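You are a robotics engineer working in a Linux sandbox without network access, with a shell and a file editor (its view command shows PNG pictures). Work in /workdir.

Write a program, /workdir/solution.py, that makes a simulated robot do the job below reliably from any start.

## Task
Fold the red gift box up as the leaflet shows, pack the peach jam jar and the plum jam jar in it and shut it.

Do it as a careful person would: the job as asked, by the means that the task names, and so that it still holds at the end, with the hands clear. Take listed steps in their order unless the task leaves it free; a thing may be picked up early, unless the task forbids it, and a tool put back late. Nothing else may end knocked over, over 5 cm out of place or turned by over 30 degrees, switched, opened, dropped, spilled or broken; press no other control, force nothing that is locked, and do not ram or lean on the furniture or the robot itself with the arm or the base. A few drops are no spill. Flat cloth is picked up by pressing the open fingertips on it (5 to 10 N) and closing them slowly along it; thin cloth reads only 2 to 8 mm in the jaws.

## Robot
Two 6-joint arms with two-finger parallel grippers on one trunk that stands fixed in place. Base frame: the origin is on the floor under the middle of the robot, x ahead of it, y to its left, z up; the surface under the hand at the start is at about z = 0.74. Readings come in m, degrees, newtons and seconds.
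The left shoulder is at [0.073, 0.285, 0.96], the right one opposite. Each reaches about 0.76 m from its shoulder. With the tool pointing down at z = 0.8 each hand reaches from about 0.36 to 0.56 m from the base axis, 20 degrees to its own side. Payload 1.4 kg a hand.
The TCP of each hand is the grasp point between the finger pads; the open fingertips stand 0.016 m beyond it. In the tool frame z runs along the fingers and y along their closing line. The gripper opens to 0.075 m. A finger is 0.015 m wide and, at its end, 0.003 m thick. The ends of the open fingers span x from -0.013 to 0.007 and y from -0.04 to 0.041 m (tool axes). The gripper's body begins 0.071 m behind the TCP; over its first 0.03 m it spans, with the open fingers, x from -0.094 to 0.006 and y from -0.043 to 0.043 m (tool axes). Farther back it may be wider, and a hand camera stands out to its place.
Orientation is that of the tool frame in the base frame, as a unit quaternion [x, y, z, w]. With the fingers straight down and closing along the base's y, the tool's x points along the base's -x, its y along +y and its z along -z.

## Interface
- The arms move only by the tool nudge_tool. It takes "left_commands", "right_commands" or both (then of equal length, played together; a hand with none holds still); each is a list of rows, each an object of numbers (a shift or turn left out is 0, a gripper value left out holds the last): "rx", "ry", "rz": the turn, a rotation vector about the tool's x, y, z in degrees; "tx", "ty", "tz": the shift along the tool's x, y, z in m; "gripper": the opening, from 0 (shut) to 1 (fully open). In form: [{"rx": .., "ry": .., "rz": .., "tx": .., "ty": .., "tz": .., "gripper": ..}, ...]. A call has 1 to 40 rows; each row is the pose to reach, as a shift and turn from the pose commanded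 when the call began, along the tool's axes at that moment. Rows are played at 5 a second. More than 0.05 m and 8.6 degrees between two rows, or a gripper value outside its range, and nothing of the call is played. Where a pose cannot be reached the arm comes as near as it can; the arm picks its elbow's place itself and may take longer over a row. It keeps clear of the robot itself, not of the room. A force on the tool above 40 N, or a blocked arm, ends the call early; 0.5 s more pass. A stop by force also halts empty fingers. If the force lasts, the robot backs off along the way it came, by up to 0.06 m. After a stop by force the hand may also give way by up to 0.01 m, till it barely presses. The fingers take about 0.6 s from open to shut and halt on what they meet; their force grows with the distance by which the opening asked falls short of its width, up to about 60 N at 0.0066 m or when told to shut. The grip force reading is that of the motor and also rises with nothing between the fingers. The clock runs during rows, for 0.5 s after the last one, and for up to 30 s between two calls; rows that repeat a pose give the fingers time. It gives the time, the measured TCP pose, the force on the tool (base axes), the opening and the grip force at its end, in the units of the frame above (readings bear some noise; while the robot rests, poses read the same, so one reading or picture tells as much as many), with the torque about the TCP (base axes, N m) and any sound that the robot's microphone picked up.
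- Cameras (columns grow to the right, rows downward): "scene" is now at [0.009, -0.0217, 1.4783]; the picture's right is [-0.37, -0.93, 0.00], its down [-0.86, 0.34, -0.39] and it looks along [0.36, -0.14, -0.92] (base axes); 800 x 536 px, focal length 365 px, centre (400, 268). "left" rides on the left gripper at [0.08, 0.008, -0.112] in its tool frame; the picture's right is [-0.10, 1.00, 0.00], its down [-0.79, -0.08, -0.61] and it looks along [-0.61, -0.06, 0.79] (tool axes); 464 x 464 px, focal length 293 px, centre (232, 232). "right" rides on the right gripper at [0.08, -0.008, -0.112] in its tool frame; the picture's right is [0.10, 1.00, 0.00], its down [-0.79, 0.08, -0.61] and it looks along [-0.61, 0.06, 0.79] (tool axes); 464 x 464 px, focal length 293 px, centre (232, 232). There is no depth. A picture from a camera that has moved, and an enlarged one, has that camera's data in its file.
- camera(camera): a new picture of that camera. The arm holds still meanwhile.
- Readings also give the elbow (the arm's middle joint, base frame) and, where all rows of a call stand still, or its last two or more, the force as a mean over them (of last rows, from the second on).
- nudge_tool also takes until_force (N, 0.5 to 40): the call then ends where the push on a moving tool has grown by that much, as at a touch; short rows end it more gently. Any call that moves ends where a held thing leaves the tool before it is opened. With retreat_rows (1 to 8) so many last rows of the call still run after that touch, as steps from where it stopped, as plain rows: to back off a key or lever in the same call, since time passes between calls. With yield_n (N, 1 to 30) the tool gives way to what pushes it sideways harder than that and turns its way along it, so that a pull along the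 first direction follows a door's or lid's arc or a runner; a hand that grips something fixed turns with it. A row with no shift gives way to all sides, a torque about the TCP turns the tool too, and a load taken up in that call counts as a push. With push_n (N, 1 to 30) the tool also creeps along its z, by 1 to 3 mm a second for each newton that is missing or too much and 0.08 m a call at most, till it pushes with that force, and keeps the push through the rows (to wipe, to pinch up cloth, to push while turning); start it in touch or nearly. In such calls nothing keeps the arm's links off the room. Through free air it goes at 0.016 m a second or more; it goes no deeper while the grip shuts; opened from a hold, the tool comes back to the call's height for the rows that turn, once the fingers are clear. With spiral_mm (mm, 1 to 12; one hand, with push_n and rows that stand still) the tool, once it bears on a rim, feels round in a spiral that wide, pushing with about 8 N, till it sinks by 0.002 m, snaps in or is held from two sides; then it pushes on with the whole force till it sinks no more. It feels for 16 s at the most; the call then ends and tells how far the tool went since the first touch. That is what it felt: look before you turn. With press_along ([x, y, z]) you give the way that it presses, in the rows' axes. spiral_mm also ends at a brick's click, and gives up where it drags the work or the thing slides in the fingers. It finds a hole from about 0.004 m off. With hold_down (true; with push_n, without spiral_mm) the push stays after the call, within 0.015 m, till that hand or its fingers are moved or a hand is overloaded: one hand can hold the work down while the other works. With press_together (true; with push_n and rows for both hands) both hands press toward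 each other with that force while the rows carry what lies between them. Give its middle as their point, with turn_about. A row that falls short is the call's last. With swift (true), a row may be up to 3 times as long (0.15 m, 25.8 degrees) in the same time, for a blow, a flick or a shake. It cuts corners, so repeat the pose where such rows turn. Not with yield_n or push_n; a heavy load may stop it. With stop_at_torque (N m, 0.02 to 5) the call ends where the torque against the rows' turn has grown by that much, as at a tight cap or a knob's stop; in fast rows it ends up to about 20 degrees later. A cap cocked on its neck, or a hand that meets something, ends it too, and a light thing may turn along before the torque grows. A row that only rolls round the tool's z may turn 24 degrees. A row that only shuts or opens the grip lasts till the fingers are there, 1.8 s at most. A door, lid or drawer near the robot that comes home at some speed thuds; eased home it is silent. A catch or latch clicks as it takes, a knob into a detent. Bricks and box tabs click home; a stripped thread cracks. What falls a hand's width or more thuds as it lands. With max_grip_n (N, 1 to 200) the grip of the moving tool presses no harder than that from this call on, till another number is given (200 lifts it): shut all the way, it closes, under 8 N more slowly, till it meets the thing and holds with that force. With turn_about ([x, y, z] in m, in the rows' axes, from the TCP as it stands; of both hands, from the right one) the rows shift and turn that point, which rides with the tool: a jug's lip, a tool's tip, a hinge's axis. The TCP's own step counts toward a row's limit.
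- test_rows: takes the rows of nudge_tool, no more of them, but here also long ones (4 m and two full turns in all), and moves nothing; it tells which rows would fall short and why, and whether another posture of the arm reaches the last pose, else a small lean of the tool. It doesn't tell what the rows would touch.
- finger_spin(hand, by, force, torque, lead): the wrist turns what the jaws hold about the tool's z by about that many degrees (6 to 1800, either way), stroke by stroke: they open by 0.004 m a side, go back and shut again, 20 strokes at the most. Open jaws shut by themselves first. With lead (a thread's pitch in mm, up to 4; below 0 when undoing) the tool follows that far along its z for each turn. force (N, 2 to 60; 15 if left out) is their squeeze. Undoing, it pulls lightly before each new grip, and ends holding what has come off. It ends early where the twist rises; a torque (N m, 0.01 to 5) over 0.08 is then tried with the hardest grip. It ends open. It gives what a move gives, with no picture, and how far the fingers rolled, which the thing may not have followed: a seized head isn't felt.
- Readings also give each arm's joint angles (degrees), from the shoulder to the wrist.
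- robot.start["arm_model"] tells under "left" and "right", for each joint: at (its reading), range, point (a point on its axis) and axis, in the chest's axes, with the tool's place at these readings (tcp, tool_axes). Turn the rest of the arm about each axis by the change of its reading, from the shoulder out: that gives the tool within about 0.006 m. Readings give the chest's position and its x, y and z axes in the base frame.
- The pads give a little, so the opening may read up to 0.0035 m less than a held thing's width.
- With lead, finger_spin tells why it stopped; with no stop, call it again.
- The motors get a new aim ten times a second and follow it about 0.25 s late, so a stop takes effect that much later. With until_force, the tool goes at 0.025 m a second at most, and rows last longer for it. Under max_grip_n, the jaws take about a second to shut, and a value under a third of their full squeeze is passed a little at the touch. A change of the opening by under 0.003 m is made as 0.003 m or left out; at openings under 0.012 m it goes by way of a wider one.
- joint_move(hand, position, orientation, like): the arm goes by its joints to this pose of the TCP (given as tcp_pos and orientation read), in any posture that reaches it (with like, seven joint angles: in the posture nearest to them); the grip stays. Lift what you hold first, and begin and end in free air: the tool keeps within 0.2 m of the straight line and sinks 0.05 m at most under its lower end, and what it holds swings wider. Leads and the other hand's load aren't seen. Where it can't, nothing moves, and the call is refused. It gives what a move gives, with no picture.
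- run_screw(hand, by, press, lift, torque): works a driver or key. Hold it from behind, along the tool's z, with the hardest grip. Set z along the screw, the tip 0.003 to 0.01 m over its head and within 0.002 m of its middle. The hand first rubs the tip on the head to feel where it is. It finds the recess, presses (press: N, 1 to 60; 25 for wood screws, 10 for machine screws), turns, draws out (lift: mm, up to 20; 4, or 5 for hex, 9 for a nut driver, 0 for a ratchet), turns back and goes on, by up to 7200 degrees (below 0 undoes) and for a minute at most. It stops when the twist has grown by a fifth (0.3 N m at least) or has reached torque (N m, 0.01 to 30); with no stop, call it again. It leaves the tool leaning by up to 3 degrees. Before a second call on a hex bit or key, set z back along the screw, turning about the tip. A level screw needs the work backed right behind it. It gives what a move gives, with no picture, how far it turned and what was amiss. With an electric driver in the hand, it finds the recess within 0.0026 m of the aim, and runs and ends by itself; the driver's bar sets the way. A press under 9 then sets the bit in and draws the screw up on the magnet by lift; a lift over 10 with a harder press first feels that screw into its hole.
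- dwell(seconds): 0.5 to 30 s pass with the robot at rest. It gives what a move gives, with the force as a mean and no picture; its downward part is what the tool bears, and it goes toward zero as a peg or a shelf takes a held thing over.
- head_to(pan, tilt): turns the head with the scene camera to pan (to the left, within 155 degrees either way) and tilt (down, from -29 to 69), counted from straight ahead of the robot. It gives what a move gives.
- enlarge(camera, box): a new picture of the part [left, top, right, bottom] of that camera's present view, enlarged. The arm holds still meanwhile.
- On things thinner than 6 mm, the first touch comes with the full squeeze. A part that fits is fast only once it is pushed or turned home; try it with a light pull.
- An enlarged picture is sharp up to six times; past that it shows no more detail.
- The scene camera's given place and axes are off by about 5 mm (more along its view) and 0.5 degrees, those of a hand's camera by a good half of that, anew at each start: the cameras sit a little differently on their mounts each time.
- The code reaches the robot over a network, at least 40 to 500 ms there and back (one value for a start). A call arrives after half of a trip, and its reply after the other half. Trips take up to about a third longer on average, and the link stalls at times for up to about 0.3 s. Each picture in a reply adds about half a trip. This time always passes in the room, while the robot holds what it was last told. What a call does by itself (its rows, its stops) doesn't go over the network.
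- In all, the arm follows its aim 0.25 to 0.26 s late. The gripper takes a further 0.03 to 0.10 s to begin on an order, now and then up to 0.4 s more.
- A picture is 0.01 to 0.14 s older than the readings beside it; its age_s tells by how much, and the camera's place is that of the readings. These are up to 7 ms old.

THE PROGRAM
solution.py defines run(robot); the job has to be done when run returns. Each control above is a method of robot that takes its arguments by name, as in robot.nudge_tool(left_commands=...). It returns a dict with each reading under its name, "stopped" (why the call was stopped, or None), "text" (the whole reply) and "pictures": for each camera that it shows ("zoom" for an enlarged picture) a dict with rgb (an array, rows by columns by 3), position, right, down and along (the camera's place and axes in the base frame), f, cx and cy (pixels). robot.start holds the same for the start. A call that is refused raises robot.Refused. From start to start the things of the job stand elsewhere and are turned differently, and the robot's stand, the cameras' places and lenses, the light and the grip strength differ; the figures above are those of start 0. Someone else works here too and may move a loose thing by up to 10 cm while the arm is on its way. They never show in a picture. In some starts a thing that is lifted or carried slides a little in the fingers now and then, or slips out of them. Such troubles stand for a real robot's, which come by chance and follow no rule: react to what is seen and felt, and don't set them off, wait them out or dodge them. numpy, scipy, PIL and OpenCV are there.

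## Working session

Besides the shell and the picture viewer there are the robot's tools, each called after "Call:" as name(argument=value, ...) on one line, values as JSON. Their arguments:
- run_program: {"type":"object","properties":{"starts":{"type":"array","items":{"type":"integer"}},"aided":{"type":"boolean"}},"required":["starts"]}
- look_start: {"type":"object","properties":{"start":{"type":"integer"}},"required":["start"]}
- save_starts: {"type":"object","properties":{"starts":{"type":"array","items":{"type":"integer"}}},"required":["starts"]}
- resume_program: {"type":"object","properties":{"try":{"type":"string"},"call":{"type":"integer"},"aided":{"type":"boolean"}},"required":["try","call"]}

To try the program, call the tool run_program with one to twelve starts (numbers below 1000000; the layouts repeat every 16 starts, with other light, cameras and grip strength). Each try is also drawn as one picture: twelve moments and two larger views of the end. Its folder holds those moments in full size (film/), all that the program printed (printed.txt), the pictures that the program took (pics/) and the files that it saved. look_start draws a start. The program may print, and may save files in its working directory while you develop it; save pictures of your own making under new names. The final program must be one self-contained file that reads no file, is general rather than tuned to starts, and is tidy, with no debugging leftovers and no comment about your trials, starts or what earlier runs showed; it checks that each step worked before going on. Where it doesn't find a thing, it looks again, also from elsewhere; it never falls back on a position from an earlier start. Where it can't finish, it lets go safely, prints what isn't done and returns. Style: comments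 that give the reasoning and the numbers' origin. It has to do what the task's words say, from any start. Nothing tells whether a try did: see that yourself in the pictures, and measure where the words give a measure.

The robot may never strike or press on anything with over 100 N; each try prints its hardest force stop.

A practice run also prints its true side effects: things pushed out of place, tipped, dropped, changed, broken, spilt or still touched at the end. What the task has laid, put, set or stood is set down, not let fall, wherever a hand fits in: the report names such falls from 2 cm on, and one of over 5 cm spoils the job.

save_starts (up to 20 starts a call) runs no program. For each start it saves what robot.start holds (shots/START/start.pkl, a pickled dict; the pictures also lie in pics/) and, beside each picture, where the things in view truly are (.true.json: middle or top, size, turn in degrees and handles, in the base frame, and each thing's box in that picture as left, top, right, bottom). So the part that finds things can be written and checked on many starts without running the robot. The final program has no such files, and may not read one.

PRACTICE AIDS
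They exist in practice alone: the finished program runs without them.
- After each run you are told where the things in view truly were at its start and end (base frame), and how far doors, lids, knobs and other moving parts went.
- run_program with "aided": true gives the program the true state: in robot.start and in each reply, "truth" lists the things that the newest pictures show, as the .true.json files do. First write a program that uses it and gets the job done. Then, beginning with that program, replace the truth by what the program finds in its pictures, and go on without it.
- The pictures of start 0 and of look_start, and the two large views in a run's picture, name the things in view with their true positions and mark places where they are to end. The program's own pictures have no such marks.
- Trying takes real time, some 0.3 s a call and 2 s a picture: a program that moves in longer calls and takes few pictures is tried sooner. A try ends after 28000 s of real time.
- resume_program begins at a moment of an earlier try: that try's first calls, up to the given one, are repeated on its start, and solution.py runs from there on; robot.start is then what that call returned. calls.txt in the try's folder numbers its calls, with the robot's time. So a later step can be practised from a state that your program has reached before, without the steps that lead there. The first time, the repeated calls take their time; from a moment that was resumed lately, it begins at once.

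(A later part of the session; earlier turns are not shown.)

```bash
cd /workdir && ls dev && wc -l dev/*.py && cat dev/core.py
```

```text
body.pkl
body.py
cal.py
colfit.py
core.py
dry.py
e1.py
e10.py
e11.py
e12.py
e13.py
e14.py
e15.py
e16.py
e17.py
e18.py
e2.py
e3.py
e4.py
e5.py
e6.py
e7.py
e8.py
e9.py
geo.py
kin.py
lib0.py
lib1.py
lib2.py
model.py
mont.py
pnp.pkl
pnp.py
rect.py
rect2.py
top.py
truth.py
v.sh
   24 dev/body.py
   49 dev/cal.py
   40 dev/colfit.py
  471 dev/core.py
   25 dev/dry.py
   17 dev/e1.py
   25 dev/e10.py
   19 dev/e11.py
   11 dev/e12.py
   16 dev/e13.py
   19 dev/e14.py
   35 dev/e15.py
    9 dev/e16.py
    8 dev/e17.py
   24 dev/e18.py
   30 dev/e2.py
   24 dev/e3.py
   36 dev/e4.py
   24 dev/e5.py
   26 dev/e6.py
   24 dev/e7.py
   30 dev/e8.py
   22 dev/e9.py
   14 dev/geo.py
   28 dev/kin.py
   45 dev/lib0.py
  152 dev/lib1.py
  285 dev/lib2.py
  109 dev/model.py
   13 dev/mont.py
   28 dev/pnp.py
   15 dev/rect.py
   19 dev/rect2.py
   15 dev/top.py
   45 dev/truth.py
 1776 total
import numpy as np
import cv2
from scipy.spatial.transform import Rotation

# Lengths are in mm, angles in degrees and forces in N throughout.
X, Y, Z = np.eye(3)
TABLE = 740.0
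SIDE = {'left': -1, 'right': 1}
OTHER = {'left': 'right', 'right': 'left'}


    """A planned motion cannot be played."""


class Failed(Exception):
    """A step did not give the result that it should."""


# ---------------------------------------------------------------- geometry

def sind(a):
    return np.sin(np.radians(a))


def cosd(a):
    return np.cos(np.radians(a))


def wrap(a):
    return (a + 180) % 360 - 180


def unit(v):
    return np.asarray(v, float) / np.linalg.norm(v)


def cross(a, b):
    return np.array([a[1] * b[2] - a[2] * b[1], a[2] * b[0] - a[0] * b[2], a[0] * b[1] - a[1] * b[0]])


def turn(axis, deg):
    x, y, z = axis
    c, s = cosd(deg), sind(deg)
    k = 1 - c
    return np.array([[c + k * x * x, k * x * y - s * z, k * x * z + s * y],
                     [k * x * y + s * z, c + k * y * y, k * y * z - s * x],
                     [k * x * z - s * y, k * y * z + s * x, c + k * z * z]])


def rotvec(R):
    return np.degrees(Rotation.from_matrix(R).as_rotvec())


def spin(w):
    size = np.linalg.norm(w)
    return turn(np.asarray(w) / size, size) if size > 1e-9 else np.eye(3)


def upright(camera):
    """Tool axes with the fingers straight down and the camera on the given side."""
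    return np.c_[camera, cross(-Z, camera), -Z]


# ---------------------------------------------------------------- the box
# The blank's outline, measured in enlarged pictures. u runs along the front wall, v from the
# front wall to the lid. Each panel: name, parent, a point and the axis of its crease, outline.

CARD = 3.0


def panel_table():
    def whole(half):
        return half + [(-u, v) for u, v in half[::-1]]

    ear = [(90, 59.5), (138, 59.5), (142, 63.5), (142, 106.5), (117.3, 120.7), (90, 122.3)]
    wing = [(82, 127.2), (91, 128.3), (100, 131.5), (108.5, 136.8), (121, 147), (131.5, 160),
            (140.6, 173.2), (140.6, 207.2), (82, 228)]
    tuck = [(77.2, 234.3), (77.2, 275), (75.9, 282.4), (70.8, 290), (63.9, 294.8), (55.8, 296.5)]
    table = [('floor', None, (0, 0), X, whole([(93.3, -56.5), (93.3, 56.5)])),
             ('front', 'floor', (0, -56.5), -X, whole([(90, -56.5), (90, -124.4)])),
             ('back', 'floor', (0, 56.5), X, whole([(90, 56.5), (90, 124.6)])),
             ('lid', 'back', (0, 124.6), X, whole([(82.3, 124.6), (82.3, 234.3)])),
             ('tuck', 'lid', (0, 234.3), X, whole(tuck))]
    for side, s in SIDE.items():
        for name, parent, u, outline in (
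                ('front ear', 'front', 90, [(u, -v) for u, v in ear]),
                ('back ear', 'back', 90, ear),
                ('outer', 'floor', 93.3, [(93.3, -58.3), (161.3, -58.3), (161.3, 58.3), (93.3, 58.3)]),
                ('top', side + ' outer', 161.3, [(161.3, -54), (168.1, -53.7), (168.1, 53.7), (161.3, 54)]),
                ('inner', side + ' top', 168.1, [(168.1, -53.7), (233.6, -50.6), (233.6, 50.6), (168.1, 53.7)]),
                ('wing', 'lid', 82, wing)):
            table.append((side + ' ' + name, parent, (u * s, 0), -s * Y, [(s * a, b) for a, b in outline]))
    return table


def sides_of(outline):
    """Outward normals and offsets of a convex outline's sides, padded to twelve."""
    a = np.array(outline, float)
    d = np.roll(a, -1, 0) - a
    n = np.c_[d[:, 1], -d[:, 0]] / np.linalg.norm(d, axis=1)[:, None]
    n *= np.sign(((a - a.mean(0)) * n).sum(1))[:, None]
    return np.resize(np.c_[n, (a * n).sum(1)], (12, 3))


PANELS = panel_table()
PANEL = {p[0]: i for i, p in enumerate(PANELS)}
PARENT = [PANEL.get(p[1]) for p in PANELS]
HINGE = np.array([(*p[2], CARD / 2) for p in PANELS])
AXIS = np.array([p[3] for p in PANELS])
OUTLINE = [np.array(p[4], float) for p in PANELS]
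SIDES = np.array([sides_of(p[4]) for p in PANELS])


def rest_angle(most):
    """Where a crease comes to rest: it is elastic up to 13 degrees and keeps 58 % of the rest."""
    return np.sign(most) * 0.58 * max(abs(most) - 13, 0)


class Box:
    """The floor's place and all crease angles. Never changed; the methods give new ones."""

    def __init__(self, R, t, angles=None):
        self.R, self.t = R, np.array(t, float)
        self.angles = np.zeros(len(PANELS)) if angles is None else angles
        self.U, self.V = R[:, 0], R[:, 1]
        self.yaw = np.degrees(np.arctan2(R[1, 0], R[0, 0]))
        self._frames = None

    def __getitem__(self, name):
        return self.angles[PANEL[name]]

    def frames(self):
        """For each panel the rotation and shift from blank coordinates to the base frame."""
        if self._frames is None:
            R, t = [self.R], [self.t]
            for i in range(1, len(PANELS)):
                r, j = turn(AXIS[i], self.angles[i]), PARENT[i]
                R.append(R[j] @ r)
                t.append(t[j] + R[j] @ (HINGE[i] - r @ HINGE[i]))
            self._frames = np.array(R), np.array(t)
        return self._frames

    def at(self, u, v, z=0.0, on='floor'):
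        R, t = self.frames()
        return R[PANEL[on]] @ (u, v, z) + t[PANEL[on]]

    def axes(self, name):
        return self.frames()[0][PANEL[name]]

    def folded(self, changes):
        angles = self.angles.copy()
        for name, angle in changes.items():
            angles[PANEL[name]] = angle
        return Box(self.R, self.t, angles)

    def placed(self, x, y, yaw):
        return Box(turn(Z, yaw), (x, y, TABLE), self.angles)

    def turned(self, R, about):
        return Box(R @ self.R, about + R @ (self.t - about), self.angles)

    def corners(self):
        R, t = self.frames()
        return np.vstack([o @ R[i][:, :2].T + t[i] for i, o in enumerate(OUTLINE)])

    def distance(self, points):
        """Distance of each point from the nearest panel."""
        R, t = self.frames()
        local = (points - t[:, None]) @ R
        beside = (local[..., :2] @ SIDES[..., :2].transpose(0, 2, 1) - SIDES[:, None, :, 2]).max(2)
        above = np.abs(local[..., 2] - CARD / 2) - CARD / 2
        return np.hypot(np.maximum(beside, 0), np.maximum(above, 0)).min(0)


# ---------------------------------------------------------------- the arms
# Link lengths and joint ranges are those of robot.start["arm_model"]. Poses here are those of
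# the fingertips, TIP beyond the TCP.

TIP = 16.0
FLANGE = np.array([[0, 0, 1.0], [0, 1, 0], [-1, 0, 0]])
WRIST_TO_TIP = np.array([44, 0, 166.4 + TIP])
LOWEST = np.array([-148, -88, 2, -88, 2, -118.0])
HIGHEST = np.array([173, 118, 175, 88, 178, 118.0])
MASS = np.array([1.2, 0.9, 0.4, 0.35, 0.7])
STIFFNESS = np.radians([80, 80, 80, 10, 10, 10.0])   # N m per degree of lag behind the command
FLEX = np.array([0.05, 0.05, 0.12, 0.7, 0.3, 0])     # degrees per N m that the readings miss


def chain(hand, q):
    """Fingertip, tool axes, and a point and the axis of each joint."""
    s = SIDE[hand]
    p, R, points, axes = np.array([60, -300 * s, 960.0]), np.eye(3), [], []
    links = ((s * Z, 0, (20, 0, 0)), (Y, 0, (0, 0, 264)), (Y, -90, (245, 0, 60)), (Y, 0, (73.9, 0, 0)),
             (-s * Z, -90, (0, 0, 0)), (s * X, 0, (0, 0, 0)))
    for angle, (axis, zero, link) in zip(q, links):
        points.append(p)
        axes.append(R @ axis)
        R = R @ turn(axis, angle + zero)
        p = p + R @ link
    R = R @ FLANGE
    return p + R @ WRIST_TO_TIP, R, np.array(points), np.array(axes)


def joints(hand, p, R):
    """Joint angles for a fingertip pose, elbow up."""
    s = SIDE[hand]
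    wrist = p - R @ WRIST_TO_TIP - (60, -300 * s, 960)
    heading = np.arctan2(wrist[1], wrist[0])
    M = turn(Z, -np.degrees(heading)) @ R @ FLANGE.T
    yaw, pitch = np.arcsin(np.clip(M[1, 0], -1, 1)), np.arctan2(-M[2, 0], M[0, 0])
    roll = np.arctan2(-M[1, 2], M[1, 1])
    out, up = np.hypot(*wrist[:2]) - 20 - 73.9 * np.cos(pitch), wrist[2] + 73.9 * np.sin(pitch)
    a, b, d = 264, np.hypot(245, 60), np.hypot(out, up)
    if not 40 < d < a + b - 2:
        raise Unfit('out of reach')
    shoulder = np.pi / 2 - np.arctan2(up, out) - np.arccos((a * a + d * d - b * b) / (2 * a * d))
    elbow = np.pi - np.arccos((a * a + b * b - d * d) / (2 * a * b)) + np.arctan2(60, 245)
    return np.degrees([s * heading, shoulder, elbow, pitch - shoulder - elbow + np.pi / 2,
                       np.pi / 2 - s * yaw, s * roll])


def weight_torque(R, points, axes):
    P = points
    middles = np.array([(P[1] + P[2]) / 2, (P[2] + P[3]) / 2, (P[3] + P[4]) / 2, P[4], P[4] + R[:, 2] * 60])
    first = (0, 0, 1, 2, 3, 4)
    return np.array([cross(MASS[k:] @ (middles[k:] - P[j]), -9.81 * Z) @ axes[j]
                     for j, k in enumerate(first)]) / 1000


# The hand as balls (x, y, z, radius in the fingertip frame), from its pictures: a finger is a
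# blade that widens at 42 degrees away from the camera; then come the rail, motor and camera.
FINGER = np.array([(x, r, -d, r) for d, r, xs in (
    (2, 1.6, (4, -5)), (12, 2.2, (3, -5, -13)), (24, 3, (2, -10, -23)), (38, 4.5, (1, -16, -33)),
    (52, 7, (-1, -22, -43)), (64, 9.5, (-4, -28, -52))) for x in xs])
BODY = np.array([(x, y, -84, 14) for x in (-8, -32, -56, -80) for y in (-31, -10, 10, 31)]
                + [(-44, 0, -115, 34), (-44, 0, -145, 38), (10, 0, -130, 12), (32, 0, -132, 12),
                   (54, 0, -132, 12), (88, 0, -133, 24)])
ARM_RADII = np.array([44, 38, 50, 48, 45, 45, 55, 65, 55, 45, 45, 45, 45.0])
BLADES = 16   # so many of the first balls are the parts of the fingers that are meant to touch


def shape(hand, q, opening):
    """Middles and radii of the balls that fill an arm."""
    p, R, P, A = chain(hand, q)
    one = FINGER + (0, opening / 2, 0, 0)
    tool = np.vstack([np.stack([one, one * (1, -1, 1, 1)], 1).reshape(-1, 4), BODY])
    f = np.linspace(0, 1, 6)[:, None]
    middles = np.vstack([p + tool[:, :3] @ R.T, P[4], P[4] + cross(P[4] - P[3], A[3]) * 0.96,
                         P[3] + (P[2] - P[3]) * f, P[2] + (P[1] - P[2]) * f[1:]])
    return middles, np.r_[tool[:, 3], ARM_RADII]


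class Pose:
    """Fingertip place, tool axes, opening, the force to exert, and the box as it should then be."""

    def __init__(self, p, R, opening=0.0, force=(0, 0, 0), box=None):
        self.p, self.R, self.opening = np.array(p, float), R, opening
        self.force, self.box = np.array(force, float), box

    def but(self, shift=0.0, opening=None, force=None, box=None):
        return Pose(self.p + shift, self.R, self.opening if opening is None else opening,
                    self.force if force is None else force, box)

    def back(self, by, opening=None):
        return self.but(-self.R[:, 2] * by, opening, (0, 0, 0))

    def towards(self, other, f):
        return Pose(self.p + (other.p - self.p) * f, self.R @ spin(rotvec(self.R.T @ other.R) * f),
                    self.opening + (other.opening - self.opening) * f,
                    self.force + (other.force - self.force) * f, other.box if f > 0.5 else self.box)


class Arm:
    """Turns wanted true poses into commands, and readings into true poses."""

    def __init__(self, name, reply):
        self.name, self.offsets = name, np.zeros(6)
        self.aim = Pose(np.zeros(3), np.eye(3), reply[name + '_grip_width'] * 1000)
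        self.read(reply)
        self.settle()

    def deflection(self, q, force):
        """What the true joint angles have over the read ones, and the joints' load."""
        p, R, points, axes = chain(self.name, q)
        load = np.cross(axes, p - points) @ force / 1000
        return self.offsets + FLEX * (weight_torque(R, points, axes) - load), load

    def read(self, reply):
        R = Rotation.from_quat(reply[self.name + '_orientation']).as_matrix()
        self.q = joints(self.name, np.array(reply[self.name + '_tcp_pos']) * 1000 + R[:, 2] * TIP, R)
        self.force = np.array(reply[self.name + '_wrist_force'])
        self.width = reply[self.name + '_grip_width'] * 1000
        self.p, self.R = chain(self.name, self.q + self.deflection(self.q, self.aim.force)[0])[:2]

    def settle(self):
        """After a stop the robot makes the measured pose its command."""
        self.command, self.aim = self.q, Pose(self.p, self.R, self.aim.opening)

    def solve(self, pose):
        """True and commanded joint angles. The soft joints push by lagging behind the command."""
        q = joints(self.name, pose.p, pose.R)
        extra, load = self.deflection(q, pose.force)
        return q, q - extra + load / STIFFNESS

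    def rows(self, poses, step, deg):
        out, before, (p0, R0) = [], self.aim, chain(self.name, self.command)[:2]
        for pose in poses:
            end = self.solve(pose)
            p1, R1 = chain(self.name, end[1])[:2]
            count = int(max(np.linalg.norm(p1 - p0) / step, np.linalg.norm(rotvec(R0.T @ R1)) / deg)) + 1
            for i in range(1, count):
                between = before.towards(pose, i / count)
                out.append((between, *self.solve(between)))
            out.append((pose, *end))
            before, p0, R0 = pose, p1, R1
        return out

    def encode(self, rows):
        p0, R0 = chain(self.name, self.command)[:2]
        out = []
        for pose, _, command in rows:
            p, R = chain(self.name, command)[:2]
            shift = R0.T @ (p - R[:, 2] * TIP - p0 + R0[:, 2] * TIP) / 1000
            values = (*shift, *rotvec(R0.T @ R), np.clip(pose.opening / 75, 0, 1))
            out.append(dict(zip(('tx', 'ty', 'tz', 'rx', 'ry', 'rz', 'gripper'), map(float, values))))
        return out

    def swing(self, poses):
        """Way points that join the poses by turning the joints evenly."""
        out, q0 = [], joints(self.name, self.aim.p, self.aim.R)
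        for pose in poses:
            q1 = joints(self.name, pose.p, pose.R)
            count = int((np.abs(q1 - q0) / (5, 5, 5, 6, 6, 7)).max()) + 1
            out += [Pose(*chain(self.name, q0 + (q1 - q0) * i / count)[:2], pose.opening)
                    for i in range(1, count + 1)]
            q0 = q1
        return out


PARK = {name: Pose((270, -470 * s, 955), upright(turn(Z, -20 * s) @ -X)) for name, s in SIDE.items()}
JAR_RADIUS, JAR_HEIGHT = 27.0, 42.0


class Bot:
    """Both arms and what is known of the table. Every step is rehearsed before it is played."""

    def __init__(self, robot):
        self.robot, self.reply = robot, robot.start
        self.arms = {name: Arm(name, robot.start) for name in SIDE}
        self.box, self.jars, self.room = None, {}, 580.0
        self.rehearsing = False
        self.heard = ''

    def first(self, step, options):
        """Plays step(*option) with the first option that passes a rehearsal."""
        why = 'no option'
        for option in options:
            saved = [dict(vars(a)) for a in self.arms.values()], self.box, self.jars, self.rehearsing
            self.rehearsing = True
            try:
                result, why = step(*option), None
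            except Unfit as error:
                why = str(error)
            if saved[3] and not why:
                return result
            for arm, state in zip(self.arms.values(), saved[0]):
                vars(arm).update(state)
            self.box, self.jars, self.rehearsing = saved[1:]
            trace(self, step, option, why)
            if not why:
                return step(*option)
        raise Unfit(why)

    def check(self, state, moving, box, touch):
        """Raises Unfit if the arms in this state would meet anything."""
        slack = 0 if self.rehearsing else 1
        true = {n: shape(n, q, pose.opening) for n, (pose, q, _) in state.items()}
        told = {n: shape(n, command, pose.opening) for n, (pose, _, command) in state.items()}
        for n in moving:
            _, q, command = state[n]
            if min((command - LOWEST).min(), (HIGHEST - command).min()) < 4 - 4 * slack:
                raise Unfit('joint limit')
            # The robot keeps commanded poses out of its own body, x < 158 below z = 888.
            c, r = (a[:-9] for a in told[n])
            if (np.hypot(np.maximum(c[:, 0] - 158, 0), np.maximum(c[:, 2] - 888, 0)) - 0.85 * r).min() < -8 * slack:
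                raise Unfit('own body')
            if not self.rehearsing:
                continue
            # A joint that lags by some 12 degrees counts as blocked.
            if np.abs(command + self.arms[n].offsets - q).max() > 11.3:
                raise Unfit('wrist load')
            c, r = (a[BLADES if touch else 0:] for a in true[n])
            if (c[:, 2] - r).min() < TABLE + 2:
                raise Unfit('table')
            if (c[:, 0] + r - 0.2 * (c[:, 2] - TABLE)).max() > self.room:
                raise Unfit('leaflet')
            if box and (box.distance(c) - r).min() < (0.5 if touch else 4):
                raise Unfit('box')
            for jar in self.jars.values():
                beside = np.hypot(*(c - jar)[:, :2].T) - JAR_RADIUS
                if (np.hypot(np.maximum(beside, 0), np.maximum(c[:, 2] - jar[2] - JAR_HEIGHT, 0)) - r).min() < 5:
                    raise Unfit('jar')
        for shapes in (true, told):
            (a, ra), (b, rb) = shapes.values()
            if (np.linalg.norm(a[:, None] - b, axis=2) - ra[:, None] - rb).min() < 8 - 16 * slack:
                raise Unfit('other arm')

    def move(self, paths, step=20, deg=6, touch=True, **options):
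        """Plays a list of poses for each hand named in paths, in step with each other."""
        if self.rehearsing:
            step, deg = (40, 15) if touch else (25, 12)
        rows = {n: self.arms[n].rows(poses, step, deg) for n, poses in paths.items()}
        count = max(len(r) for r in rows.values())
        rows = {n: r + r[-1:] * (count - len(r)) for n, r in rows.items()}
        state = {n: (a.aim, joints(n, a.aim.p, a.aim.R), a.command) for n, a in self.arms.items()}
        box = self.box
        for i in range(count):
            for n in rows:
                state[n] = rows[n][i]
                box = state[n][0].box or box
            self.check(state, rows, box, touch)
        for i in range(0, count, 40):
            part = {n: r[i:i + 40] for n, r in rows.items()}
            orders = {} if self.rehearsing else {n + '_commands': self.arms[n].encode(r) for n, r in part.items()}
            for n, r in part.items():
                arm = self.arms[n]
                arm.aim, arm.command = r[-1][0].but(), r[-1][2]
                arm.p, arm.R, arm.width = arm.aim.p, arm.aim.R, max(arm.aim.opening, CARD)
            if orders:
                self.note(self.robot.nudge_tool(**orders, **options), part)
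        self.box = box

    def note(self, reply, moved=()):
        self.reply = reply
        self.heard += reply['text']
        for arm in self.arms.values():
            arm.read(reply)
        spy(self, reply)
        if moved and (reply['stopped'] or 'out of reach' in reply['text']):
            for n in moved:
                self.arms[n].settle()
            raise Failed(reply['stopped'] or 'the arm fell short')

    def go(self, n, poses, **options):
        self.move({n: poses}, **options)

    def travel(self, n, goal):
        """Takes a free hand through the air, over whatever is in the way."""
        arm, out = self.arms[n], -Y * SIDE[n]
        here = arm.aim.but(opening=min(arm.aim.opening, goal.opening), force=(0, 0, 0))
        routes = [[goal], [goal.but(Z * 35), goal], [here.but(Z * 45), goal.but(Z * 45), goal],
                  [here.back(40), goal.back(40), goal], [here.back(40), goal.but(out * 90 + Z * 40), goal],
                  [here.but(out * 90 + Z * 40), goal.but(Z * 35), goal],
                  [here.but(out * 110 + Z * 20), goal.but(out * 110 + Z * 20), goal],
                  [here.but(Z * 60), PARK[n], goal.back(50), goal],
                  [here.back(50), PARK[n], goal.but(out * 90 + Z * 30), goal]]
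        self.first(lambda via: self.go(n, arm.swing(via), step=48, deg=8.3, touch=False), [(r,) for r in routes])

    def park(self, *names):
        for n in names or SIDE:
            if np.linalg.norm(self.arms[n].aim.p - PARK[n].p) > 1:
                self.travel(n, PARK[n])

    def anchor(self, n):
        """Makes the robot's command for this arm the one that is kept here."""
        q = self.arms[n].command
        p, R = chain(n, q)[:2]
        self.note(self.robot.joint_move(hand=n, position=((p - R[:, 2] * TIP) / 1000).tolist(),
                                        orientation=Rotation.from_matrix(R).as_quat().tolist(),
                                        like=[float(a) for a in (*q[:2], 0, *q[2:])]))
```

```bash
cd /workdir && cat dev/truth.py dev/dry.py
```

```text
# ---------------------------------------------------------------- DEV: truth and log
import os, time, pickle
np.set_printoptions(precision=1, suppress=True, linewidth=200)
CAL={2:{'right':[-.8,-.35,-.2,1.1,-.29,2.1],'left':[.54,-.6,-.1,-.3,2.03,2.33]},13:{'right':[-.33,-.2,-.7,.75,.75,.58],'left':[.3,-2.3,2,-3.63,-.33,-1.53]}}
LOG=open('log.txt','w'); T0=time.time(); DRY=False; TRUE={}; ANG={}; FRESH=set()
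def log(*a): print(*a,file=LOG); LOG.flush()
def trace(b,step,option,why):
    if '<lambda>' in step.__qualname__ and 'travel' in step.__qualname__: return
    if not why or (DRY and not b.rehearsing): log('   no' if why else 'FIT',step.__qualname__.replace('.<locals>',''),[o if isinstance(o,str) else np.round(o,1).tolist() if isinstance(o,(int,float,tuple,np.ndarray,np.number)) else '.' for o in option],why or '')
def spy(b,r):
    FRESH.clear()
    for t in r.get('truth',[]):
        k=t['name'].replace('red gift box ',''); TRUE[k]=t
        if 'now' in t:
            k=k.replace('wall top','top').replace(' wall','').replace('lid wing','wing').replace(' flap',''); ANG[k]=t['now']; FRESH.add(k)
    extra=[l for l in r.get('text','').split('\n') if l and not l.startswith(('left_','right_','chest','head','t:','left joints','right joints','stops so far'))]
    if extra and 'nudge' not in extra[0] and not r.get('pictures'): log('  TEXT',extra)
def angles(): return ' '.join('%s=%.0f'%(''.join(w[0] for w in k.split()).upper() if ' ' in k else k,ANG[k]) for k in sorted(FRESH) if abs(ANG[k])>1.6)
def show(b,n,tag=''):
    if b.rehearsing or DRY: return
    a=b.arms[n]; t=TRUE['red gift box']; L=b.box.R.T
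    log(tag,n[0],'t%.0f'%b.reply['t'],'tip',L@(a.p-b.box.t),'err',L@(a.p-a.aim.p),'F',L@a.force,'w%.1f/%.0f'%(a.width,b.reply[n+'_grip_force']),'|',angles(),'| box',(L@(np.array(t['centre'])*1000-b.box.t))[:2].round(0),round(wrap(t['yaw']-b.box.yaw)),t['tilt'])
def from_truth(b):
    t=TRUE['red gift box']; c=np.array(t['centre'])*1000
    b.box=(b.box or Box(np.eye(3),(0,0,0))).placed(c[0],c[1],t['yaw']).folded({k:ANG[k] for k in FRESH})
def look(b):
    if b.rehearsing or DRY: return
    r=b.robot.camera(camera='scene'); b.scene=r['pictures']['scene']; b.note(r); from_truth(b)
def zoom(b,P,half):
    if b.rehearsing or DRY: return
    c=b.scene; d=np.array(P)/1000-c['position']; z=d@c['along']
    x=d@c['right']/z*c['f']+c['cx']; y=d@c['down']/z*c['f']+c['cy']; h=half/1000/z*c['f']
    b.note(b.robot.enlarge(camera='scene',box=[int(max(0,x-h*1.49)),int(max(0,y-h)),int(min(800,x+h*1.49)),int(min(536,y+h))]))
def begin(robot,room=715):
    b=Bot(robot); start=int(os.getcwd().split('start')[-1]) if 'start' in os.getcwd() else 2
    for n,a in b.arms.items(): a.offsets=np.array(CAL[start][n]); a.read(robot.start); a.settle()
    spy(b,robot.start); b.room=room
    if DRY: from_truth(b)
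    b.park()
    if not DRY:
        b.anchor('left'); b.anchor('right'); robot.head_to(pan=0,tilt=60); look(b)
    b.jars={k.split()[0]:np.array([*(np.array(t['centre'][:2])*1000),TABLE]) for k,t in TRUE.items() if 'jar' in k}
    return b
import sys,pickle,json,os,collections,traceback,time,numpy as np
src=open('/workdir/solution.py').read(); os.chdir('/tmp'); G={}; exec(compile(src,'/workdir/solution.py','exec'),G); G['DRY']=True
st=pickle.load(open('/workdir/shots/2/start.pkl','rb')); st['truth']=json.load(open('/workdir/shots/2/pics/000_scene.true.json'))['things']
if len(sys.argv)>1:
    x,y,a=map(float,sys.argv[1:4]); st['truth'][0].update(centre=[x/1000,y/1000,.741],yaw=a); st['truth']=[t for t in st['truth'] if 'jar' not in t['name']]
class R:
    start=st; rows=0; calls=0
    def nudge_tool(s,**kw):
        for k,v in kw.items():
            if k.endswith('commands'):
                A=np.array([[0]*6]+[[r[c] for c in('tx','ty','tz','rx','ry','rz')] for r in v]); Rt=G['Rotation'].from_rotvec(A[:,3:],degrees=True)
                d=np.linalg.norm(np.diff(A[:,:3],axis=0),axis=1).max(); a=np.degrees((Rt[:-1].inv()*Rt[1:]).magnitude()).max()
                if d>.05 or a>8.6: print('ROW TOO LONG',d,a)
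        R.rows+=len(v) if isinstance(v,list) else max(len(x) for x in kw.values() if isinstance(x,list)); R.calls+=1
G['Bot'].note=lambda s,r,moved=():None
t0=time.time()
try: G['run'](R())
except Exception as e: print('Error',repr(e),[f.name for f in traceback.extract_tb(e.__traceback__) if f.name not in('first','<module>')][:8],traceback.extract_tb(e.__traceback__)[-1].lineno)
L=open('/tmp/log.txt').read().split('\n'); c=collections.Counter()
for l in L:
    if l.startswith('   no'): c[l.split()[1]+':'+l.split('] ')[-1]]+=1
    else:
        if c: print('    no',dict(c)); c.clear()
        print(l[:170])
print('rows',R.rows,'calls',R.calls,'sim~',R.rows*.2+R.calls*.9,'cpu %.0f'%(time.time()-t0))
```

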